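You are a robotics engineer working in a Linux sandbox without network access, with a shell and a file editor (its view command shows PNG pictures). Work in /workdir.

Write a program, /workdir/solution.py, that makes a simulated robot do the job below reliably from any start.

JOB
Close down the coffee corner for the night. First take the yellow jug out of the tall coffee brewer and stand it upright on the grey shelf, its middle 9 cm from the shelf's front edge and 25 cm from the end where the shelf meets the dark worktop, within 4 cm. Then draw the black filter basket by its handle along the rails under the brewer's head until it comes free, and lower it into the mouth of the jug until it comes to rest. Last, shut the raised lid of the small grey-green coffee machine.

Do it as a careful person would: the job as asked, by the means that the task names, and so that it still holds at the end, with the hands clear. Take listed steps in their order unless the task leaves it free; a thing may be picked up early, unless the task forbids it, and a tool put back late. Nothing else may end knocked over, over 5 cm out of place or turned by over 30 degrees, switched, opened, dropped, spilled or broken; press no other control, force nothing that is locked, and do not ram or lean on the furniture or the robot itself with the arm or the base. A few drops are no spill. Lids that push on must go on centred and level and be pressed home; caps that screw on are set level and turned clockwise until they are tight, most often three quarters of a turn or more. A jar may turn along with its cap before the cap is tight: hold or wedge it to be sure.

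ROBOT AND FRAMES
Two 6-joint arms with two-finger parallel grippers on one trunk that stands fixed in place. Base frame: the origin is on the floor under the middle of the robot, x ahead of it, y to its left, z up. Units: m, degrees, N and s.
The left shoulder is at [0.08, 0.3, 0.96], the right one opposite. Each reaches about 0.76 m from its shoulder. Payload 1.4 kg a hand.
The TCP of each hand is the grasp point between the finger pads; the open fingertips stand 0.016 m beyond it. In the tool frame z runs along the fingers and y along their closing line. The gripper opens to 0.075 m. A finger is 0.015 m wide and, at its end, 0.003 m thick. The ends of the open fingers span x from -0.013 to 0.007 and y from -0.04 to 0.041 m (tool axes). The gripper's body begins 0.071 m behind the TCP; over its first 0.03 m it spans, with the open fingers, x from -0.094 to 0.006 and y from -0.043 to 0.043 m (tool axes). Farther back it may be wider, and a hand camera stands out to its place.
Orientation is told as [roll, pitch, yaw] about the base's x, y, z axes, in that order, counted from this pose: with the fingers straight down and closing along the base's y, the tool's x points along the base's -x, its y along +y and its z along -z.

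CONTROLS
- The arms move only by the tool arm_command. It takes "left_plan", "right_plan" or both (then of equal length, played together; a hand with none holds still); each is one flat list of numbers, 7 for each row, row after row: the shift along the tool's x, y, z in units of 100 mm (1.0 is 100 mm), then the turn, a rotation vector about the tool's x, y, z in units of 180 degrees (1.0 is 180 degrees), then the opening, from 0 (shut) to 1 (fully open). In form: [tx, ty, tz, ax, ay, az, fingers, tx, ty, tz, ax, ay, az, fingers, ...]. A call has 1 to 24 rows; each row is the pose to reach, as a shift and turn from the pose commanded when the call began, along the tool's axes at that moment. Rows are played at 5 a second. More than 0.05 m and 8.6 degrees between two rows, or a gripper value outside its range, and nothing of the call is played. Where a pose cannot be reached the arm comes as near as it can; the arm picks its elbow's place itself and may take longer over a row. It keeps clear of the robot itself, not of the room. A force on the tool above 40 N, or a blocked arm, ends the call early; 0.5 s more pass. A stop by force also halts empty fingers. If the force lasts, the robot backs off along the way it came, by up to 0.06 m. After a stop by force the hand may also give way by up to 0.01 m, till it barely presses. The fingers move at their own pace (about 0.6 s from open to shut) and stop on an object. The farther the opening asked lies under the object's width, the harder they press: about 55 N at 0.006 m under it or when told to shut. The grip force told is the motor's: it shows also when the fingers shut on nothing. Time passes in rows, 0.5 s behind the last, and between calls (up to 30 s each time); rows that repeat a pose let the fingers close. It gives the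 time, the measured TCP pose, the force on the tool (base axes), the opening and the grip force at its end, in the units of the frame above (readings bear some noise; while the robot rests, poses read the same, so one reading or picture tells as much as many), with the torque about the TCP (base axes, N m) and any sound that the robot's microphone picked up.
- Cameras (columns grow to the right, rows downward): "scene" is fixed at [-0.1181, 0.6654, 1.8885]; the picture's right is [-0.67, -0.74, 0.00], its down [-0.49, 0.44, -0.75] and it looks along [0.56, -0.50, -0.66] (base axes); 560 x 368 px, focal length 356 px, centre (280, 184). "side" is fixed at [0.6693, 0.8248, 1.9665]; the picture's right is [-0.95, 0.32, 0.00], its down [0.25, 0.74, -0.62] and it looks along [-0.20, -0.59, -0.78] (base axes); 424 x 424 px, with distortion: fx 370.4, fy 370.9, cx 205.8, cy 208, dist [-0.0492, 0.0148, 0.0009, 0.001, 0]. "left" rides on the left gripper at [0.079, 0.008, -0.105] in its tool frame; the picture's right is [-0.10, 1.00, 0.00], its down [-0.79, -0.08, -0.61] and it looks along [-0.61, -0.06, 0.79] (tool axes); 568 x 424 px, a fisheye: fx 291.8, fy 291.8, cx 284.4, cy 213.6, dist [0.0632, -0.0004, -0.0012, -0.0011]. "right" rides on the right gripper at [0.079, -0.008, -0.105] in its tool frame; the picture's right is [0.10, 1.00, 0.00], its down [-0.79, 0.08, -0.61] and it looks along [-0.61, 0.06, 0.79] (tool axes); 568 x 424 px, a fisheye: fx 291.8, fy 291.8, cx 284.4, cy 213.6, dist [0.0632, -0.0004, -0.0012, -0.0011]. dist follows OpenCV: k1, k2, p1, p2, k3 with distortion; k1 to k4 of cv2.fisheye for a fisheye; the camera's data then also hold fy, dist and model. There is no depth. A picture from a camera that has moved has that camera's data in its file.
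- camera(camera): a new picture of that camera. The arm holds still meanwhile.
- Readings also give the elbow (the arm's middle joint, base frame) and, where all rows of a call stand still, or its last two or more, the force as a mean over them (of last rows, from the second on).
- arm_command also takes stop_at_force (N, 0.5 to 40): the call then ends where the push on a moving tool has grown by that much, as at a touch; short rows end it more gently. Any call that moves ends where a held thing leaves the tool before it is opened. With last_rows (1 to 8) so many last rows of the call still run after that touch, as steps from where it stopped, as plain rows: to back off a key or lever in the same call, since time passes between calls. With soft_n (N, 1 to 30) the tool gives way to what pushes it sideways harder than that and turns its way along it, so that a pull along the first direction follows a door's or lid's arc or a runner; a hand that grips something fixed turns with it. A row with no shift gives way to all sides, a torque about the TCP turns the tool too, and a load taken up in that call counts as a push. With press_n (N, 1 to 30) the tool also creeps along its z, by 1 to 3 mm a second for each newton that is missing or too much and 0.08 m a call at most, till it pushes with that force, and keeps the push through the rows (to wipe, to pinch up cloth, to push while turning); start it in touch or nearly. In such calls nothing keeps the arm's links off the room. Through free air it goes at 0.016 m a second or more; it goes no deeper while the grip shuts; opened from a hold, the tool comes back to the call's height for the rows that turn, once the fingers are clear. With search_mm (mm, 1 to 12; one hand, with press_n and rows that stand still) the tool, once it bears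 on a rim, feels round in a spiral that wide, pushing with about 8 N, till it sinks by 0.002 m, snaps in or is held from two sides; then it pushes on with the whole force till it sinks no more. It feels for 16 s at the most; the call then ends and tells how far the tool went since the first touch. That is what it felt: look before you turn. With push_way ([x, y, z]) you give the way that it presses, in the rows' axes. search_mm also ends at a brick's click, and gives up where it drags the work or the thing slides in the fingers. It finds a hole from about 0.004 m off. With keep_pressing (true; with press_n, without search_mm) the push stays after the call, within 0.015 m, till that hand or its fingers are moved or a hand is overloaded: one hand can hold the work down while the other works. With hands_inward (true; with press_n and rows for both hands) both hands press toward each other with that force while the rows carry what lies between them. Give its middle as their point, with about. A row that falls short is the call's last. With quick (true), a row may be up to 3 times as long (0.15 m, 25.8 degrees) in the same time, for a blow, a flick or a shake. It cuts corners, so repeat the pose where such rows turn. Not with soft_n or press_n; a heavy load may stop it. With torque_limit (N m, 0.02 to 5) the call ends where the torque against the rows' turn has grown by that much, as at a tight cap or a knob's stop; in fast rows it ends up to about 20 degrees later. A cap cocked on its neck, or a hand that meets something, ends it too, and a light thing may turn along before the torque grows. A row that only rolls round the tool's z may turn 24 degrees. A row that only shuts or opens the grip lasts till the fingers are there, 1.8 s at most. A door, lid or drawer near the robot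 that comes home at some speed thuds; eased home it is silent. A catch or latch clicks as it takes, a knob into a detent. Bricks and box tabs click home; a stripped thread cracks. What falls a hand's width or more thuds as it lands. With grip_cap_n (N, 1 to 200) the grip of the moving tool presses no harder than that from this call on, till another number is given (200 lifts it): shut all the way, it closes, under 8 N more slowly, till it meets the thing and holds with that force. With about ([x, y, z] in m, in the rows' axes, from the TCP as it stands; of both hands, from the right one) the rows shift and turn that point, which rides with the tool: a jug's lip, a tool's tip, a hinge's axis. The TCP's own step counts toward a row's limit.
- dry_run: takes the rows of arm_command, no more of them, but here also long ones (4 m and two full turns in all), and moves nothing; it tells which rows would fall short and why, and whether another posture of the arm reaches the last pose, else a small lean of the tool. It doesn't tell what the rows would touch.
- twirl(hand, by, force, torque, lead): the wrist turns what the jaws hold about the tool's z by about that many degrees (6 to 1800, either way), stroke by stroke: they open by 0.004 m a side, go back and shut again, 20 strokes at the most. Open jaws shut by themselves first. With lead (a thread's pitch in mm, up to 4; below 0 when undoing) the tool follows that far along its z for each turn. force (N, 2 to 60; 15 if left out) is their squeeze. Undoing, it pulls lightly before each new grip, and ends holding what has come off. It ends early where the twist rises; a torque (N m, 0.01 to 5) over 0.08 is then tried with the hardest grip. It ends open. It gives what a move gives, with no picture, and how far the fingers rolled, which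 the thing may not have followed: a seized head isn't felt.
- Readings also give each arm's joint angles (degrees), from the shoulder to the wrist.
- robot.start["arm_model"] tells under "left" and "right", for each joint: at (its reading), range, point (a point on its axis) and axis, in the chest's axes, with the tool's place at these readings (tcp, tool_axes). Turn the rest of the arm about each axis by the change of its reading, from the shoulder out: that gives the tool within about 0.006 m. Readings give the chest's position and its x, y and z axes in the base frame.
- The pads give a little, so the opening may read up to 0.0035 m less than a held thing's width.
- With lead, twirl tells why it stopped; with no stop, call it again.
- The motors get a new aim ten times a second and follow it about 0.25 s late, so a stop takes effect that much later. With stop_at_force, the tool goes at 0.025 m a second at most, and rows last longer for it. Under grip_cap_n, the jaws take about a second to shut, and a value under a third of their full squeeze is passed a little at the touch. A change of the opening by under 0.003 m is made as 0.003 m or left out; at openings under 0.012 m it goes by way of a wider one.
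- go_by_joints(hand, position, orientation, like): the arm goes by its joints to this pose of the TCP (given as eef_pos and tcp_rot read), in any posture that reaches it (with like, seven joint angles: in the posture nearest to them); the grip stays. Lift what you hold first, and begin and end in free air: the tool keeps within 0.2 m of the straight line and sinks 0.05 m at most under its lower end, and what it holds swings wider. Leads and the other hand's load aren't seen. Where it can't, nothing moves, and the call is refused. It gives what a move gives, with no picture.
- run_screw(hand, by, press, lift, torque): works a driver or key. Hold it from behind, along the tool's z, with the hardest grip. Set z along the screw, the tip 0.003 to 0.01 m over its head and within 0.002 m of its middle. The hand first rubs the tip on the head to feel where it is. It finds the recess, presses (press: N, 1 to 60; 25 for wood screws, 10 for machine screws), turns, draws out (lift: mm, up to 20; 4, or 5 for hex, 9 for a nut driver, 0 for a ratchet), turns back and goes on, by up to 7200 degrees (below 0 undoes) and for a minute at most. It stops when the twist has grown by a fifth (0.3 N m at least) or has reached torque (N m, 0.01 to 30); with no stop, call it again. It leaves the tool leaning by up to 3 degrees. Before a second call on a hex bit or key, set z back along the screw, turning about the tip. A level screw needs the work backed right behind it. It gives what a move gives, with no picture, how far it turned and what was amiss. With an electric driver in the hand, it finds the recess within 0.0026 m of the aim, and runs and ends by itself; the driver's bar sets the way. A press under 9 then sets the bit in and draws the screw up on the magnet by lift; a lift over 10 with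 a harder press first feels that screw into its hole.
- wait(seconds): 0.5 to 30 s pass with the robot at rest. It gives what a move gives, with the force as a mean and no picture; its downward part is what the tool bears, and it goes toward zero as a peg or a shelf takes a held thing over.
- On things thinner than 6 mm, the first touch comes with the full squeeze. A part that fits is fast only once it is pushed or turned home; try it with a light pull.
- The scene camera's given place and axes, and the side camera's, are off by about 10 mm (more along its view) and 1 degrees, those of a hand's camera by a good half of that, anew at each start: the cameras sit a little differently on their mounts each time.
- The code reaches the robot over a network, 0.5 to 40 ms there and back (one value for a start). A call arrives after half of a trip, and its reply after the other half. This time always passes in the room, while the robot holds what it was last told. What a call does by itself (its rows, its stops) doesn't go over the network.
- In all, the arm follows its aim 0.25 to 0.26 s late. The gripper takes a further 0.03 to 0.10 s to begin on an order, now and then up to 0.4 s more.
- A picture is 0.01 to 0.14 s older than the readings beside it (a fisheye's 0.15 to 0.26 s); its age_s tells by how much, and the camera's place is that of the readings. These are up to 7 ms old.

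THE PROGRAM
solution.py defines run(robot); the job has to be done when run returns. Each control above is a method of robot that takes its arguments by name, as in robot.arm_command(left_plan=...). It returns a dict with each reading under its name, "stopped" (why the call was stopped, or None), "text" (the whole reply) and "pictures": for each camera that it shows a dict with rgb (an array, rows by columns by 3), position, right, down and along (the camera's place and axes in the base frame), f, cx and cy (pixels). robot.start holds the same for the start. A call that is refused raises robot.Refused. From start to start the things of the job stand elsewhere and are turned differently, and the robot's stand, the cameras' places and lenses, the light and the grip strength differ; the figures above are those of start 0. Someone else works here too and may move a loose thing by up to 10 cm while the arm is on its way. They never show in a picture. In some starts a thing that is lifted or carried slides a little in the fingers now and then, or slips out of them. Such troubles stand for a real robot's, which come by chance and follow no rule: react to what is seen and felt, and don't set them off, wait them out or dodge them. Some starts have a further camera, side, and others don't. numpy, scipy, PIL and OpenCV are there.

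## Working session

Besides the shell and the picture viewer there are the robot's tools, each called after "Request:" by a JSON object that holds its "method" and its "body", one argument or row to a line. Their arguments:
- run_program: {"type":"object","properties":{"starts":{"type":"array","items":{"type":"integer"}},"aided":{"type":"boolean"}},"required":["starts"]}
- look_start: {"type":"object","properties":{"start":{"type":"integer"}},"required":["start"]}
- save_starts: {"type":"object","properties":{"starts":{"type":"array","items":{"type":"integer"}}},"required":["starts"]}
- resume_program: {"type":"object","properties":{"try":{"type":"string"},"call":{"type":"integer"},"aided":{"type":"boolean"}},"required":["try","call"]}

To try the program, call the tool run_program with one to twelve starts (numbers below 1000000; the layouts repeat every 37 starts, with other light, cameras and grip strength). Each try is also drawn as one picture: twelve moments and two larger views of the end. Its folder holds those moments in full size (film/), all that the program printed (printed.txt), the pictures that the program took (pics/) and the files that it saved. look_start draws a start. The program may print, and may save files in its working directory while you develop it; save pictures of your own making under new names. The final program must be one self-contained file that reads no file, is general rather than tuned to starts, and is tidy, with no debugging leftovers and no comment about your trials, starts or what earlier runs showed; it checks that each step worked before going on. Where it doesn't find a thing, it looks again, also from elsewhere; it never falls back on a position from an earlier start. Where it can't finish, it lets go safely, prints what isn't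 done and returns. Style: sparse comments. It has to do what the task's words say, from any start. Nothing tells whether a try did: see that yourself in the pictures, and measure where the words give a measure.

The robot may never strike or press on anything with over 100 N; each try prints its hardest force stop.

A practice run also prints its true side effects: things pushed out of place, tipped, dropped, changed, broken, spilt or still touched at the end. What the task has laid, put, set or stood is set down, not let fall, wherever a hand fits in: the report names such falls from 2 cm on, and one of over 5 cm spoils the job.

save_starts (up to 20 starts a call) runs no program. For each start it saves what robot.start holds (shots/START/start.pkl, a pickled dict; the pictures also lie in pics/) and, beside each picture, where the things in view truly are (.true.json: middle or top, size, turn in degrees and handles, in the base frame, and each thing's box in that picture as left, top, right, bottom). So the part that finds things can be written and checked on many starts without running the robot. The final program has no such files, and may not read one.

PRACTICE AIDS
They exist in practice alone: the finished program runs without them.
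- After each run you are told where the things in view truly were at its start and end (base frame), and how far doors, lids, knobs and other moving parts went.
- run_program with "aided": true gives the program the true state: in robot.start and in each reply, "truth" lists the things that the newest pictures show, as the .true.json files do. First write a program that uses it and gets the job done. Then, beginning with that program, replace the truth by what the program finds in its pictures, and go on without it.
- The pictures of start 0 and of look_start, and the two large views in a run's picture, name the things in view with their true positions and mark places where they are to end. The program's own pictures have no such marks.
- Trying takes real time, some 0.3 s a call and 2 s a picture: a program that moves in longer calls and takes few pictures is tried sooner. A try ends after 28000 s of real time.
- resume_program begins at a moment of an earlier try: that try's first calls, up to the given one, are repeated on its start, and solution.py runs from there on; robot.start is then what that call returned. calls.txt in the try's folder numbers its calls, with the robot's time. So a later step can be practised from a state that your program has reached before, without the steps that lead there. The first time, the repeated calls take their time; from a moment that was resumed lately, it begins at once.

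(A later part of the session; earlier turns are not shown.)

Request:
{"method": "run_program", "body": {
  "starts": [94,107,82,87,91,96,99,100],
  "aided": true
}}

```text
start 94: the program ran to its end; ended at 181 s after 84 calls; force stops 0; side effects: none; picture: runs/019_start94/film.png
truly, at the start (base frame, m): yellow coffee jug middle [0.579, -0.113, 1.023], turned -95.0 degrees; coffee shelf top [0.55, 0.3, 0.9], turned -90.0 degrees; mesh filter basket middle [0.524, -0.135, 1.273], turned -90.0 degrees; coffee pad machine lid middle [0.637, 0.082, 1.251], turned to 60.0 degrees (shut 0.0, open 95.0); filter coffee brewer plug middle [0.51, -0.275, 1.0], turned -180.0 degrees; steel airpot middle [0.684, 0.266, 1.052], turned -152.0 degrees; coffee pad machine middle [0.647, 0.082, 1.035], turned -90.0 degrees; kitchen roll middle [0.765, 0.4, 1.027], turned -90.0 degrees; pad machine water tank middle [0.742, 0.082, 1.038], turned -90.0 degrees
truly, at the end (base frame, m): yellow coffee jug middle [0.532, 0.402, 0.995], turned -95.0 degrees; coffee shelf top [0.55, 0.3, 0.9], turned -90.0 degrees; mesh filter basket middle [0.488, 0.43, 1.06], turned -94.0 degrees; coffee pad machine lid middle [0.594, 0.082, 1.193], turned to -0.0 degrees (shut 0.0, open 95.0); filter coffee brewer plug middle [0.51, -0.275, 1.0], turned -180.0 degrees; filter coffee brewer cord middle [0.525, -0.253, 0.922]; filter coffee brewer brew button middle [0.464, -0.197, 1.392], slid to -0.0 (shut 0.0, open 0.004)
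truly, parts that move: coffee pad machine lid turns from 0 (shut) to 95 (open) degrees: 60 at the start, -0 to 60 on the way, -0 at the end; steel airpot lid turns from 0 (shut) to 105 (open) degrees: -0 at the start, -0 to -0 on the way, -0 at the end; steel airpot pump button slides from 0 (shut) to 32 (open) mm: -0 at the start, -0 to -0 on the way, -0 at the end; coffee pad machine brew button slides from 0 (shut) to 4 (open) mm: -0 at the start, -0 to -0 on the way, -0 at the end; filter coffee brewer brew button slides from 0 (shut) to 4 (open) mm: -0 at the start, -0 to -0 on the way, -0 at the end; filter coffee brewer tank lid turns from 0 (shut) to 100 (open) degrees: -0 at the start, -0 to -0 on the way, -0 at the end
SURVEY [ 0.14  -0.756] -94 truth [ 0.141 -0.757  0.028] yaw -95.0 tilt 0
PLAN left loop az,dip [-14.5   0. ] roll 0.0 G [0.11  0.006 0.125] -> yaw -104
SURVEY [ 0.097 -0.243] -99 truth [ 0.096 -0.242  0.   ] yaw -98.0 tilt 0
PLAN left handle az,dip [  0. -15.] roll 0.0 G [-0.119  0.    -0.002] -> yaw 0
SURVEY [ 0.095 -0.242] -96 truth [ 0.094 -0.242  0.   ] yaw -95.0 tilt 0
F 28 True [0. 0. 1.] [-5. -6.]

start 107: the program ran to its end; ended at 180 s after 83 calls; force stops 0; side effects: none; picture: runs/019_start107/film.png
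truly, at the start (base frame, m): yellow coffee jug middle [0.563, -0.099, 1.023], turned -170.0 degrees; coffee shelf top [0.55, 0.3, 0.9], turned -90.0 degrees; mesh filter basket middle [0.524, -0.135, 1.273], turned -90.0 degrees; coffee pad machine lid middle [0.637, 0.082, 1.251], turned to 60.0 degrees (shut 0.0, open 95.0); filter coffee brewer cord middle [0.525, -0.253, 0.922]; filter coffee brewer plug middle [0.51, -0.275, 1.0], turned -180.0 degrees; coffee pad machine brew button middle [0.516, 0.082, 1.1], slid to -0.0 (shut 0.0, open 0.004); steel airpot middle [0.684, 0.266, 1.052], turned -152.0 degrees; coffee pad machine middle [0.647, 0.082, 1.035], turned -90.0 degrees; kitchen roll middle [0.765, 0.4, 1.027], turned -90.0 degrees; pad machine water tank middle [0.742, 0.082, 1.038], turned -90.0 degrees
truly, at the end (base frame, m): yellow coffee jug middle [0.523, 0.396, 0.995], turned -118.0 degrees; coffee shelf top [0.55, 0.3, 0.9], turned -90.0 degrees; mesh filter basket middle [0.489, 0.417, 1.063], turned -85.0 degrees; coffee pad machine lid middle [0.594, 0.082, 1.193], turned to -0.0 degrees (shut 0.0, open 95.0); filter coffee brewer plug middle [0.51, -0.275, 1.0], turned -180.0 degrees; filter coffee brewer cord middle [0.525, -0.253, 0.922]; filter coffee brewer brew button middle [0.464, -0.197, 1.392], slid to -0.0 (shut 0.0, open 0.004)
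truly, parts that move: coffee pad machine lid turns from 0 (shut) to 95 (open) degrees: 60 at the start, -0 to 60 on the way, -0 at the end; coffee pad machine brew button slides from 0 (shut) to 4 (open) mm: -0 at the start, -0 to -0 on the way, -0 at the end; steel airpot lid turns from 0 (shut) to 105 (open) degrees: -0 at the start, -0 to -0 on the way, -0 at the end; filter coffee brewer brew button slides from 0 (shut) to 4 (open) mm: -0 at the start, -0 to -0 on the way, -0 at the end; filter coffee brewer tank lid turns from 0 (shut) to 100 (open) degrees: -0 at the start, -0 to -0 on the way, -0 at the end; steel airpot pump button slides from 0 (shut) to 32 (open) mm: -0 at the start, -0 to -0 on the way, -0 at the end
SURVEY [ 0.148 -0.764] -171 truth [ 0.149 -0.764  0.028] yaw -170.0 tilt 0
PLAN left loop az,dip [-31.   0.] roll 0.0 G [0.104 0.004 0.125] -> yaw -114
SURVEY [ 0.098 -0.251] -115 truth [ 0.096 -0.251  0.   ] yaw -116.0 tilt 0
PLAN left handle az,dip [  0. -15.] roll 0.0 G [-0.119  0.    -0.002] -> yaw 0
SURVEY [ 0.097 -0.251] -119 truth [ 0.095 -0.251  0.   ] yaw -118.0 tilt 0
F 28 True [0. 0. 2.] [-5. -6.]

start 82: the program ran to its end; ended at 203 s after 115 calls; force stops 0; side effects: none; picture: runs/019_start82/film.png
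truly, at the start (base frame, m): yellow coffee jug middle [0.561, -0.13, 1.023], turned -77.0 degrees; coffee shelf top [0.55, 0.3, 0.9], turned -90.0 degrees; mesh filter basket middle [0.524, -0.135, 1.273], turned -90.0 degrees; coffee pad machine lid middle [0.637, 0.082, 1.251], turned to 60.0 degrees (shut 0.0, open 95.0); filter coffee brewer plug middle [0.51, -0.275, 1.0], turned -180.0 degrees; coffee pad machine brew button middle [0.516, 0.082, 1.1], slid to -0.0 (shut 0.0, open 0.004); steel airpot middle [0.684, 0.266, 1.052], turned -152.0 degrees; coffee pad machine middle [0.647, 0.082, 1.035], turned -90.0 degrees; kitchen roll middle [0.765, 0.4, 1.027], turned -90.0 degrees; pad machine water tank middle [0.742, 0.082, 1.038], turned -90.0 degrees
truly, at the end (base frame, m): yellow coffee jug middle [0.533, 0.412, 0.995], turned -97.0 degrees; coffee shelf top [0.55, 0.3, 0.9], turned -90.0 degrees; mesh filter basket middle [0.491, 0.442, 1.06], turned -97.0 degrees; coffee pad machine lid middle [0.637, 0.082, 1.251], turned to 60.0 degrees (shut 0.0, open 95.0); filter coffee brewer plug middle [0.51, -0.275, 1.0], turned -180.0 degrees; filter coffee brewer cord middle [0.525, -0.253, 0.922]; filter coffee brewer brew button middle [0.464, -0.197, 1.392], slid to -0.0 (shut 0.0, open 0.004)
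truly, parts that move: coffee pad machine lid turns from 0 (shut) to 95 (open) degrees: 60 at the start, 60 to 60 on the way, 60 at the end; coffee pad machine brew button slides from 0 (shut) to 4 (open) mm: -0 at the start, -0 to -0 on the way, -0 at the end; steel airpot lid turns from 0 (shut) to 105 (open) degrees: -0 at the start, -0 to -0 on the way, -0 at the end; steel airpot pump button slides from 0 (shut) to 32 (open) mm: -0 at the start, -0 to -0 on the way, -0 at the end; filter coffee brewer brew button slides from 0 (shut) to 4 (open) mm: -0 at the start, -0 to -0 on the way, -0 at the end; filter coffee brewer tank lid turns from 0 (shut) to 100 (open) degrees: -0 at the start, -0 to -0 on the way, -0 at the end
SURVEY [ 0.113 -0.773] -78 truth [ 0.115 -0.775  0.028] yaw -77.0 tilt 0
PLAN right loop az,dip [ 4. 10.] roll 0.0 G [ 0.108 -0.006  0.126] -> yaw -118
SURVEY [ 0.058 -0.798] -99 truth [ 0.06  -0.798  0.028] yaw -100.0 tilt 0
PLAN left loop az,dip [-19.   0.] roll 0.0 G [0.11  0.006 0.125] -> yaw -99
SURVEY [ 0.096 -0.233] -99 truth [ 0.095 -0.232  0.   ] yaw -99.0 tilt 0
PLAN left handle az,dip [  0. -20.] roll 0.0 G [-0.119  0.    -0.002] -> yaw 0
  STOP 95 
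Trying again, as the left arm was stopped (out of reach).
  STOP 105 
Trying again, as the left arm was stopped (out of reach).
  STOP 113 
Trying again, as the left arm was stopped (out of reach).
Trying again, as the basket is out of its rails and not in the jug.
Trying again, as the basket is out of its rails and not in the jug.
Giving up, as the basket is out of its rails and not in the jug. Not done: lowering the basket into the jug; shutting the lid.

start 87: the program ran to its end; ended at 214 s after 112 calls; force stops 0; side effects: none; picture: runs/019_start87/film.png
truly, at the start (base frame, m): yellow coffee jug middle [0.567, -0.248, 1.023], turned -90.0 degrees; coffee shelf top [0.55, 0.2, 0.9], turned -90.0 degrees; mesh filter basket middle [0.524, -0.235, 1.273], turned -90.0 degrees; coffee pad machine lid middle [0.637, -0.018, 1.251], turned to 60.0 degrees (shut 0.0, open 95.0); filter coffee brewer cord middle [0.525, -0.353, 0.922]; filter coffee brewer plug middle [0.51, -0.375, 1.0], turned -180.0 degrees; steel airpot middle [0.684, 0.166, 1.052], turned -152.0 degrees; kitchen roll middle [0.765, 0.3, 1.027], turned -90.0 degrees; coffee pad machine middle [0.647, -0.018, 1.035], turned -90.0 degrees
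truly, at the end (base frame, m): yellow coffee jug middle [0.512, 0.316, 0.995], turned -142.0 degrees; coffee shelf top [0.55, 0.2, 0.9], turned -90.0 degrees; mesh filter basket middle [0.506, 0.295, 1.06], turned -35.0 degrees; coffee pad machine lid middle [0.594, -0.018, 1.193], turned to -0.0 degrees (shut 0.0, open 95.0); filter coffee brewer plug middle [0.51, -0.375, 1.0], turned -180.0 degrees; filter coffee brewer brew button middle [0.464, -0.297, 1.392], slid to -0.0 (shut 0.0, open 0.004); filter coffee brewer cord middle [0.525, -0.353, 0.922]
truly, parts that move: coffee pad machine lid turns from 0 (shut) to 95 (open) degrees: 60 at the start, -0 to 60 on the way, -0 at the end; coffee pad machine brew button slides from 0 (shut) to 4 (open) mm: -0 at the start, -0 to -0 on the way, -0 at the end; filter coffee brewer tank lid turns from 0 (shut) to 100 (open) degrees: -0 at the start, -0 to -0 on the way, -0 at the end; filter coffee brewer brew button slides from 0 (shut) to 4 (open) mm: -0 at the start, -0 to -0 on the way, -0 at the end; steel airpot lid turns from 0 (shut) to 105 (open) degrees: -0 at the start, -0 to -0 on the way, -0 at the end; steel airpot pump button slides from 0 (shut) to 32 (open) mm: -0 at the start, -0 to -0 on the way, -0 at the end
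SURVEY [ 0.126 -0.791] -90 truth [ 0.127 -0.792  0.028] yaw -90.0 tilt 0
PLAN right loop az,dip [ 0. 10.] roll 0.0 G [0.109 0.006 0.124] -> yaw -137
SURVEY [ 0.073 -0.799] -132 truth [ 0.073 -0.8    0.028] yaw -131.0 tilt 0
PLAN right loop az,dip [28.  0.] roll 0.0 G [0.103 0.002 0.125] -> yaw -132
SURVEY [ 0.094 -0.237] -138 truth [ 0.093 -0.237  0.   ] yaw -139.0 tilt 0
PLAN right handle az,dip [ 0. -5.] roll 0.0 G [-0.119  0.    -0.002] -> yaw 50
SURVEY [ 0.094 -0.239] -144 truth [ 0.092 -0.238  0.   ] yaw -142.0 tilt 0
F 20 True [ 3. -0.  3.] [15. -6.]

start 91: the program ran to its end; ended at 228 s after 118 calls; force stops 0; side effects: none; picture: runs/019_start91/film.png
truly, at the start (base frame, m): yellow coffee jug middle [0.558, -0.243, 1.023], turned 19.0 degrees; coffee shelf top [0.55, 0.2, 0.9], turned -90.0 degrees; mesh filter basket middle [0.524, -0.235, 1.273], turned -90.0 degrees; coffee pad machine lid middle [0.637, -0.018, 1.251], turned to 60.0 degrees (shut 0.0, open 95.0); filter coffee brewer cord middle [0.525, -0.353, 0.922]; filter coffee brewer plug middle [0.51, -0.375, 1.0], turned -180.0 degrees; steel airpot middle [0.684, 0.166, 1.052], turned -152.0 degrees; kitchen roll middle [0.765, 0.3, 1.027], turned -90.0 degrees; coffee pad machine brew button middle [0.516, -0.018, 1.1], slid to -0.0 (shut 0.0, open 0.004); coffee pad machine middle [0.647, -0.018, 1.035], turned -90.0 degrees
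truly, at the end (base frame, m): yellow coffee jug middle [0.515, 0.327, 0.995], turned 136.0 degrees; coffee shelf top [0.55, 0.2, 0.9], turned -90.0 degrees; mesh filter basket middle [0.503, 0.276, 1.06], turned -44.0 degrees; coffee pad machine lid middle [0.594, -0.018, 1.193], turned to -0.0 degrees (shut 0.0, open 95.0); filter coffee brewer plug middle [0.51, -0.375, 1.0], turned -180.0 degrees; filter coffee brewer brew button middle [0.464, -0.297, 1.392], slid to -0.0 (shut 0.0, open 0.004); filter coffee brewer cord middle [0.525, -0.353, 0.922]
truly, parts that move: coffee pad machine lid turns from 0 (shut) to 95 (open) degrees: 60 at the start, -0 to 60 on the way, -0 at the end; coffee pad machine brew button slides from 0 (shut) to 4 (open) mm: -0 at the start, -0 to -0 on the way, -0 at the end; filter coffee brewer tank lid turns from 0 (shut) to 100 (open) degrees: -0 at the start, -0 to -0 on the way, -0 at the end; filter coffee brewer brew button slides from 0 (shut) to 4 (open) mm: -0 at the start, -0 to -0 on the way, -0 at the end; steel airpot lid turns from 0 (shut) to 105 (open) degrees: -0 at the start, -0 to -0 on the way, -0 at the end; steel airpot pump button slides from 0 (shut) to 32 (open) mm: -0 at the start, -0 to -0 on the way, -0 at the end
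SURVEY [ 0.092 -0.82 ] 22 truth [ 0.093 -0.821  0.028] yaw 19.0 tilt 0
PLAN right rim az,dip [-7.5 20. ] roll 0.0 G [0.038 0.049 0.184] -> yaw 86
SURVEY [ 0.08  -0.787] 87 truth [ 0.081 -0.787  0.028] yaw 87.0 tilt 0
PLAN left loop az,dip [-3.  0.] roll 0.0 G [ 0.109 -0.006  0.09 ] -> yaw 134
SURVEY [ 0.096 -0.262] 135 truth [ 0.094 -0.261  0.   ] yaw 135.0 tilt 0
PLAN right handle az,dip [0. 5.] roll 0.0 G [-0.119  0.    -0.002] -> yaw 50
SURVEY [ 0.095 -0.262] 136 truth [ 0.094 -0.261  0.   ] yaw 136.0 tilt 0
F 12 True [ 2. -0.  3.] [15. -6.]

start 96: the program ran to its end; ended at 217 s after 111 calls; force stops 0; side effects: none; picture: runs/019_start96/film.png
truly, at the start (base frame, m): yellow coffee jug middle [0.563, -0.221, 1.023], turned 36.0 degrees; coffee shelf top [0.55, 0.2, 0.9], turned -90.0 degrees; mesh filter basket middle [0.524, -0.235, 1.273], turned -90.0 degrees; coffee pad machine lid middle [0.637, -0.018, 1.251], turned to 60.0 degrees (shut 0.0, open 95.0); filter coffee brewer cord middle [0.525, -0.353, 0.922]; filter coffee brewer plug middle [0.51, -0.375, 1.0], turned -180.0 degrees; steel airpot middle [0.684, 0.166, 1.052], turned -152.0 degrees; kitchen roll middle [0.765, 0.3, 1.027], turned -90.0 degrees; coffee pad machine brew button middle [0.516, -0.018, 1.1], slid to -0.0 (shut 0.0, open 0.004); coffee pad machine middle [0.647, -0.018, 1.035], turned -90.0 degrees
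truly, at the end (base frame, m): yellow coffee jug middle [0.524, 0.327, 0.995], turned 106.0 degrees; coffee shelf top [0.55, 0.2, 0.9], turned -90.0 degrees; mesh filter basket middle [0.502, 0.267, 1.059], turned -38.0 degrees; coffee pad machine lid middle [0.594, -0.018, 1.193], turned to -0.0 degrees (shut 0.0, open 95.0); filter coffee brewer plug middle [0.51, -0.375, 1.0], turned -180.0 degrees; filter coffee brewer brew button middle [0.464, -0.297, 1.392], slid to -0.0 (shut 0.0, open 0.004); filter coffee brewer cord middle [0.525, -0.353, 0.922]
truly, parts that move: coffee pad machine lid turns from 0 (shut) to 95 (open) degrees: 60 at the start, -0 to 60 on the way, -0 at the end; coffee pad machine brew button slides from 0 (shut) to 4 (open) mm: -0 at the start, -0 to -0 on the way, -0 at the end; steel airpot lid turns from 0 (shut) to 105 (open) degrees: -0 at the start, -0 to -0 on the way, -0 at the end; filter coffee brewer brew button slides from 0 (shut) to 4 (open) mm: -0 at the start, -0 to -0 on the way, -0 at the end; filter coffee brewer tank lid turns from 0 (shut) to 100 (open) degrees: -0 at the start, -0 to -0 on the way, -0 at the end; steel airpot pump button slides from 0 (shut) to 32 (open) mm: -0 at the start, -0 to -0 on the way, -0 at the end; coffee drawers top drawer slides from 0 (shut) to 390 (open) mm: 0 at the start, 0 to 0 on the way, 0 at the end
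SURVEY [ 0.101 -0.806] 33 truth [ 0.102 -0.806  0.028] yaw 36.0 tilt 0
PLAN right rim az,dip [-47.  20.] roll 0.0 G [-0.059 -0.019  0.184] -> yaw 100
SURVEY [ 0.071 -0.795] 96 truth [ 0.073 -0.794  0.028] yaw 95.0 tilt 0
PLAN left loop az,dip [-24.   0.] roll 0.0 G [ 0.106 -0.005  0.09 ] -> yaw 106
SURVEY [ 0.092 -0.267] 108 truth [ 0.091 -0.266  0.   ] yaw 107.0 tilt 0
PLAN right handle az,dip [0. 5.] roll 0.0 G [-0.119  0.    -0.002] -> yaw 50
SURVEY [ 0.092 -0.269] 108 truth [ 0.091 -0.268  0.   ] yaw 106.0 tilt 0
F 28 True [1. 0. 2.] [15. -6.]

start 99: the program ran to its end; ended at 264 s after 142 calls; force stops 0; side effects: none; picture: runs/019_start99/film.png
truly, at the start (base frame, m): yellow coffee jug middle [0.537, -0.228, 1.023], turned -5.0 degrees; coffee shelf top [0.55, 0.2, 0.9], turned -90.0 degrees; mesh filter basket middle [0.524, -0.235, 1.273], turned -90.0 degrees; coffee pad machine lid middle [0.637, -0.018, 1.251], turned to 60.0 degrees (shut 0.0, open 95.0); filter coffee brewer cord middle [0.525, -0.353, 0.922]; filter coffee brewer plug middle [0.51, -0.375, 1.0], turned -180.0 degrees; steel airpot middle [0.684, 0.166, 1.052], turned -152.0 degrees; kitchen roll middle [0.765, 0.3, 1.027], turned -90.0 degrees; coffee pad machine middle [0.647, -0.018, 1.035], turned -90.0 degrees
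truly, at the end (base frame, m): yellow coffee jug middle [0.515, 0.326, 0.995], turned 150.0 degrees; coffee shelf top [0.55, 0.2, 0.9], turned -90.0 degrees; mesh filter basket middle [0.5, 0.283, 1.069], turned -51.0 degrees; coffee pad machine lid middle [0.594, -0.018, 1.193], turned to -0.0 degrees (shut 0.0, open 95.0); filter coffee brewer plug middle [0.51, -0.375, 1.0], turned -180.0 degrees; filter coffee brewer brew button middle [0.464, -0.297, 1.392], slid to -0.0 (shut 0.0, open 0.004); filter coffee brewer cord middle [0.525, -0.353, 0.922]
truly, parts that move: coffee pad machine lid turns from 0 (shut) to 95 (open) degrees: 60 at the start, -0 to 60 on the way, -0 at the end; steel airpot lid turns from 0 (shut) to 105 (open) degrees: -0 at the start, -0 to -0 on the way, -0 at the end; coffee pad machine brew button slides from 0 (shut) to 4 (open) mm: -0 at the start, -0 to -0 on the way, -0 at the end; filter coffee brewer brew button slides from 0 (shut) to 4 (open) mm: -0 at the start, -0 to -0 on the way, -0 at the end; filter coffee brewer tank lid turns from 0 (shut) to 100 (open) degrees: -0 at the start, -0 to -0 on the way, -0 at the end; steel airpot pump button slides from 0 (shut) to 32 (open) mm: -0 at the start, -0 to -0 on the way, -0 at the end
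SURVEY [ 0.069 -0.796] -4 truth [ 0.071 -0.796  0.028] yaw -5.0 tilt 0
PLAN right rim az,dip [-24.5  20. ] roll 0.0 G [0.029 0.055 0.184] -> yaw 76
SURVEY [ 0.074 -0.788] 74 truth [ 0.076 -0.788  0.028] yaw 72.0 tilt 0
PLAN right loop az,dip [-4.5  0. ] roll 0.0 G [0.108 0.006 0.09 ] -> yaw 130
SURVEY [ 0.076 -0.794] 129 truth [ 0.076 -0.793  0.028] yaw 131.0 tilt 0
PLAN left loop az,dip [-41.   0.] roll 0.0 G [ 0.103 -0.001  0.125] -> yaw 149
SURVEY [ 0.099 -0.258] 150 truth [ 0.097 -0.257  0.   ] yaw 150.0 tilt 0
PLAN right handle az,dip [0. 0.] roll 0.0 G [-0.119  0.    -0.002] -> yaw 40
SURVEY [ 0.098 -0.258] 150 truth [ 0.097 -0.257  0.   ] yaw 150.0 tilt 0
F 12 True [ 2. -0.  3.] [15. -6.]

start 100: the program ran to its end; ended at 264 s after 138 calls; force stops 0; side effects: none; picture: runs/019_start100/film.png
truly, at the start (base frame, m): yellow coffee jug middle [0.54, -0.173, 1.023], turned 5.0 degrees; coffee shelf top [0.55, 0.25, 0.9], turned -90.0 degrees; mesh filter basket middle [0.524, -0.185, 1.273], turned -90.0 degrees; coffee pad machine lid middle [0.637, 0.032, 1.251], turned to 60.0 degrees (shut 0.0, open 95.0); filter coffee brewer plug middle [0.51, -0.325, 1.0], turned -180.0 degrees; steel airpot middle [0.684, 0.216, 1.052], turned -152.0 degrees; coffee pad machine brew button middle [0.516, 0.032, 1.1], slid to -0.0 (shut 0.0, open 0.004); coffee pad machine middle [0.647, 0.032, 1.035], turned -90.0 degrees; kitchen roll middle [0.765, 0.35, 1.027], turned -90.0 degrees
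truly, at the end (base frame, m): yellow coffee jug middle [0.513, 0.36, 0.995], turned -151.0 degrees; mesh filter basket middle [0.494, 0.349, 1.07], turned -63.0 degrees; coffee pad machine lid middle [0.594, 0.032, 1.193], turned to -0.0 degrees (shut 0.0, open 95.0); filter coffee brewer plug middle [0.51, -0.325, 1.0], turned -180.0 degrees; filter coffee brewer brew button middle [0.464, -0.247, 1.392], slid to -0.0 (shut 0.0, open 0.004); filter coffee brewer cord middle [0.525, -0.303, 0.922]
truly, parts that move: coffee pad machine lid turns from 0 (shut) to 95 (open) degrees: 60 at the start, -0 to 60 on the way, -0 at the end; coffee pad machine brew button slides from 0 (shut) to 4 (open) mm: -0 at the start, -0 to -0 on the way, -0 at the end; steel airpot lid turns from 0 (shut) to 105 (open) degrees: -0 at the start, -0 to -0 on the way, -0 at the end; filter coffee brewer brew button slides from 0 (shut) to 4 (open) mm: -0 at the start, -0 to -0 on the way, -0 at the end; filter coffee brewer tank lid turns from 0 (shut) to 100 (open) degrees: -0 at the start, -0 to -0 on the way, -0 at the end; steel airpot pump button slides from 0 (shut) to 32 (open) mm: -0 at the start, -0 to -0 on the way, -0 at the end
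SURVEY [ 0.073 -0.796] 6 truth [ 0.074 -0.795  0.028] yaw 5.0 tilt 0
PLAN right rim az,dip [-24.  20.] roll 0.0 G [0.038 0.049 0.184] -> yaw 86
SURVEY [ 0.068 -0.789] 75 truth [ 0.07  -0.789  0.028] yaw 77.0 tilt 0
PLAN right loop az,dip [1. 0.] roll 0.0 G [0.107 0.006 0.09 ] -> yaw 132
SURVEY [ 0.069 -0.799] 132 truth [ 0.068 -0.798  0.028] yaw 132.0 tilt 0
PLAN left loop az,dip [-48.   0.] roll 0.0 G [0.103 0.    0.125] -> yaw -151
SURVEY [ 0.097 -0.247] -152 truth [ 0.095 -0.246  0.   ] yaw -151.0 tilt 0
PLAN left handle az,dip [-60.   0.] roll 1.0 G [-0.123  0.     0.   ] -> yaw 30
SURVEY [ 0.097 -0.248] -152 truth [ 0.096 -0.247  0.   ] yaw -151.0 tilt 0
F 28 True [ 2. -1.  2.] [-20.  -6.]
```

```bash
cd /workdir && awk '/^(7[0-9]|8[0-9]|9[0-9]|10[0-9]|11[0-9]) |STOP|!!/' runs/019_start82/log.txt | cut -c1-185 | sed -n '8,52p'
```

```text
76 trim left p [ 0.008 -0.807  0.397] az,dip [ -0.1 -20.2] lag [ 0.7 -1.3 -1.8] F [0.0, -1.5, -0.5] open 0.0476 0.1
77 grip 0.000 left p [ 0.008 -0.807  0.397] az,dip [ -0.1 -20.1] lag [ 0.6 -1.4 -1.9] F [-1.3, 2.7, 0.2] open 0.0216 55.9
78 err [1.  1.  8.6] 0.8 left p [-0.141 -0.806  0.406] az,dip [ -0.3 -20.9] lag [ 2.8 -0.6 -8.1] F [1.6, 5.1, -4.7] open 0.0216 55.8
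79   fit basket 0.54 [-0.02  -0.803  0.411] yaw 0.9 tilt 0.9 toward 157 | was [-0.023 -0.804  0.411] | truth [-0.021 -0.804  0.408] yaw 1.0 tilt 1
80 err [ 2.  -5.6 -2.7] 0.9 left p [-0.143 -0.812  0.395] az,dip [ -1.5 -20.5] lag [  3.8  -7.  -19.3] F [-1.1, -5.7, -0.9] open 0.0216 56.8
81 trim left p [-0.144 -0.805  0.401] az,dip [ -1.5 -20.5] lag [  4.2  -5.7 -15.7] F [0.9, -5.3, -0.4] open 0.0216 55.6
82 err [ 0.9 -1.2  2.9] 0.8 left p [-0.144 -0.807  0.36 ] az,dip [ -1.9 -20.4] lag [  2.5  -1.7 -13.7] F [-0.4, -3.4, -0.3] open 0.0216 55.8
85 err [-2.1 -2.6 -0.7] 0.8 left p [-0.025 -0.215  0.301] az,dip [-11.6 -19.6] lag [ -0.3  -4.  -13.8] F [-3.2, -1.4, -4.2] open 0.0216 56.6
86 err [-0.4 -1.1  3.4] 0.5 left p [-0.029 -0.235  0.305] az,dip [ -1.7 -19.9] lag [  2.6  -1.1 -11.4] F [1.6, 2.8, -0.5] open 0.0216 55.9
87 err [-1.2  2.1 -2.1] 0.6 right p [-0.181 -0.851  0.248] az,dip [31.6 50.6] lag [-1.2  2.1 -2.1] F [-0.1, -1.6, -2.4] open 0.0746 0.0
88 align right 0.58 shift [21.8 17.5 -0.3] turn [-2.2 -1.1  1.1]
88   fit jug 0.91 [ 0.096 -0.233 -0.   ] yaw 0.0 tilt 0.0 toward -155 | was [ 0.1   -0.229  0.   ] | truth [ 0.095 -0.232  0.   ] yaw -99.0 tilt 0
88   fit jug 0.92 [ 0.095 -0.234  0.   ] yaw -99.0 tilt 0.0 toward -154 | was [ 0.096 -0.233  0.   ] | truth [ 0.095 -0.232  0.   ] yaw -99.0 tilt 0
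89 err [-0.1  2.2 -2.1] 1.0 right p [-0.189 -1.135  0.248] az,dip [-34.3  50.7] lag [-0.1  2.2 -2.1] F [-0.4, 3.3, -6.3] open 0.0746 0.0
90 align left 0.67 shift [ 7.8 17.9  4.8] turn [ 2.3 -1.9 -0.6]
90   fit basket 0.73 [ 0.09  -0.236  0.296] yaw -1.1 tilt 7.5 toward -17 | was [ 0.091 -0.236  0.312] | truth [ 0.086 -0.234  0.304] yaw -1.0 tilt 8
91 err [0.3 1.9 0.9] 0.6 left p [-0.027 -0.232  0.283] az,dip [ -0.8 -26.7] lag [  3.3   1.3 -13.6] F [-0.9, 0.5, 0.6] open 0.0216 56.1
92 err [ 1.   1.7 -0.6] 0.8 left p [-0.027 -0.232  0.241] az,dip [ -0.8 -26.6] lag [  3.1   0.5 -14.4] F [-0.6, 1.0, 0.2] open 0.0216 56.0
93   fit basket 0.75 [ 0.093 -0.231  0.243] yaw -0.1 tilt 0.8 toward 19 | was [ 0.093 -0.231  0.243] | truth [ 0.093 -0.23   0.246] yaw 0.0 tilt 1
93   fit jug 0.81 [ 0.099 -0.235  0.   ] yaw -99.0 tilt 0.1 toward 94 | was [ 0.096 -0.233  0.   ] | truth [ 0.095 -0.232  0.   ] yaw -99.0 tilt 0
94 err [0.2 1.6 0.9] 0.9 left p [-0.025 -0.234  0.227] az,dip [ -0.8 -26.7] lag [  2.    0.2 -12.7] F [-1.1, 1.9, 2.4] open 0.0216 55.8
  STOP 95 
  !! set_down the left arm was stopped (out of reach)
  !! lower_basket the left arm was stopped (out of reach)
96 err [-5.4 -1.7  5.4] 1.9 left p [-0.03  -0.237  0.307] az,dip [ -0.3 -28.9] lag [-1.9 -1.9 -9.5] F [-1.0, 0.7, -2.8] open 0.0216 55.8
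97 err [-2.3  0.6 -2.5] 0.5 right p [-0.182 -0.853  0.248] az,dip [31.3 50.5] lag [-2.3  0.6 -2.5] F [-0.2, -1.4, -2.9] open 0.0746 0.0
98 align right 0.59 shift [21.6 17.5 -0.1] turn [-2.2 -1.1  1.2]
98   fit jug 0.93 [ 0.096 -0.232 -0.   ] yaw 0.0 tilt 0.0 toward -159 | was [ 0.103 -0.224  0.   ] | truth [ 0.095 -0.232  0.   ] yaw -99.0 tilt 0
98   fit jug 0.95 [ 0.095 -0.234  0.   ] yaw -99.0 tilt 0.0 toward -140 | was [ 0.099 -0.234  0.   ] | truth [ 0.095 -0.232  0.   ] yaw -99.0 tilt 0
99 err [-0.6  2.6 -1.8] 0.8 right p [-0.189 -1.135  0.248] az,dip [-34.5  50.6] lag [-0.6  2.6 -1.8] F [-0.9, 2.4, -5.1] open 0.0746 0.0
100 align left 0.75 shift [ 7.1 17.9  6.5] turn [ 2.6 -1.7 -0.4]
100   fit basket 0.74 [ 0.089 -0.233  0.315] yaw 1.2 tilt 1.5 toward -149 | was [ 0.089 -0.233  0.315] | truth [ 0.089 -0.232  0.315] yaw 1.0 tilt 2
101 err [-5.3 -1.8 12.5] 2.3 left p [-0.03  -0.237  0.294] az,dip [ -0.5 -29.2] lag [-2.2 -2.5 -2. ] F [-0.7, 0.2, 0.9] open 0.0216 55.6
102 trim left p [-0.025 -0.236  0.283] az,dip [ -1.  -27.9] lag [-2.4 -3.  -0.3] F [-1.1, -0.8, -0.6] open 0.0216 55.7
103 err [-3.  -0.5 13.8] 2.3 left p [-0.028 -0.236  0.255] az,dip [ -0.8 -29.5] lag [-0.9 -1.8  0. ] F [-0.5, 0.9, 0.3] open 0.0216 56.5
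104   fit basket 0.73 [ 0.092 -0.234  0.258] yaw 0.6 tilt 1.0 toward -70 | was [ 0.092 -0.234  0.263] | truth [ 0.092 -0.232  0.259] yaw 1.0 tilt 1
104   fit jug 0 [ 0.099 -0.234  0.   ] yaw -99.0 tilt 0.0 toward -28 | was [ 0.099 -0.234  0.   ] | truth [ 0.095 -0.232  0.   ] yaw -99.0 tilt 0
  STOP 105 
  !! lower_basket the left arm was stopped (out of reach)
106 err [-4.2  0.1  7.5] 1.8 left p [-0.029 -0.235  0.309] az,dip [ -0.4 -31.2] lag [-0.5 -0.4 -7.2] F [-0.4, 0.8, -5.2] open 0.0216 55.7
107 err [-5.4 -0.1 -1.6] 0.5 right p [-0.185 -0.853  0.248] az,dip [31.6 50.4] lag [-5.4 -0.1 -1.6] F [-0.1, 0.4, -0.3] open 0.0746 0.0
108 align right 0.58 shift [21.4 18.1 -0.2] turn [-2.2 -1.2  1.3]
108   fit jug 0.94 [ 0.097 -0.232 -0.   ] yaw 0.0 tilt 0.0 toward -113 | was [ 0.103 -0.224  0.   ] | truth [ 0.095 -0.232  0.   ] yaw -99.0 tilt 0
108   fit jug 0.96 [ 0.095 -0.234  0.   ] yaw -99.0 tilt 0.0 toward -89 | was [ 0.099 -0.234  0.   ] | truth [ 0.095 -0.232  0.   ] yaw -99.0 tilt 0
109 err [ 0.8  3.5 -0.3] 1.0 right p [-0.188 -1.134  0.25 ] az,dip [-34.3  50.7] lag [ 0.8  3.5 -0.3] F [-1.5, 2.9, -6.0] open 0.0746 0.1
```

```bash
cd /workdir && sed -n 1,140p src/e_job.py | head -20; grep -n "def " src/e_job.py | wc -l
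```

```text
from d_plan import *

STANDING = [0.007, 0.007, 0.001, 0.004, 0.004, 0.1]
HELD = [0.004, 0.004, 0.006, 0.05, 0.05, 0.05]
DRAWN = BASKET_HOME - 0.15 * X
HOVER = 0.115
FORCES = (12, 20, 28, 34, 40)


def persist(step, tries):
    for left in reversed(range(tries)):
        try:
            return step()
        except Setback as trouble:
            if not left:
                raise
            print(f'Trying again, as {trouble}.')


class Job(Planner):
44
```

```bash
cd /workdir; ls; ls src dev; wc -l src/*.py; cat dev/mk.sh
```

```text
dev
pics
runs
shots
solution.py
src
start0
dev:
b_see_old.py
ba.py
ba0.py
bk.py
bk2.py
bk3.py
bk4.py
cam.py
data.py
dbg.py
ed.py
err1.py
ex1.py
ex2.py
ex3.py
fit1.py
fit2.py
g.log
grip0.py
grip1.py
gripm.py
hook.py
hs.py
hv.py
js.py
jv.pkl
jv.py
kin.py
lay.py
m.png
m2.png
mk.sh
mm.py
mont.py
mot.py
p1.py
p2.py
p3.py
rs.py
scn.py
show.py
src_old
st1.py
st2.py
sv.py
t1.py
t2.py
t3.py
t4.py
tab.py
trk.py
v1.pkl
v2.pkl
vw.py
z.png
z0.png
z1.png
z2.png
z3.png
zoom.py

src:
a_geo.py
b_see.py
c_hand.py
d_plan.py
e_job.py
  283 src/a_geo.py
  476 src/b_see.py
  107 src/c_hand.py
  163 src/d_plan.py
  453 src/e_job.py
 1482 total
#!/bin/bash
cd /workdir
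cat src/a_geo.py src/b_see.py src/c_hand.py src/d_plan.py src/e_job.py dev/dbg.py "$@" dev/hook.py | grep -v '^from [a-e]_[a-z]* import' > solution.py
python -c "import ast;ast.parse(open('solution.py').read())"
```

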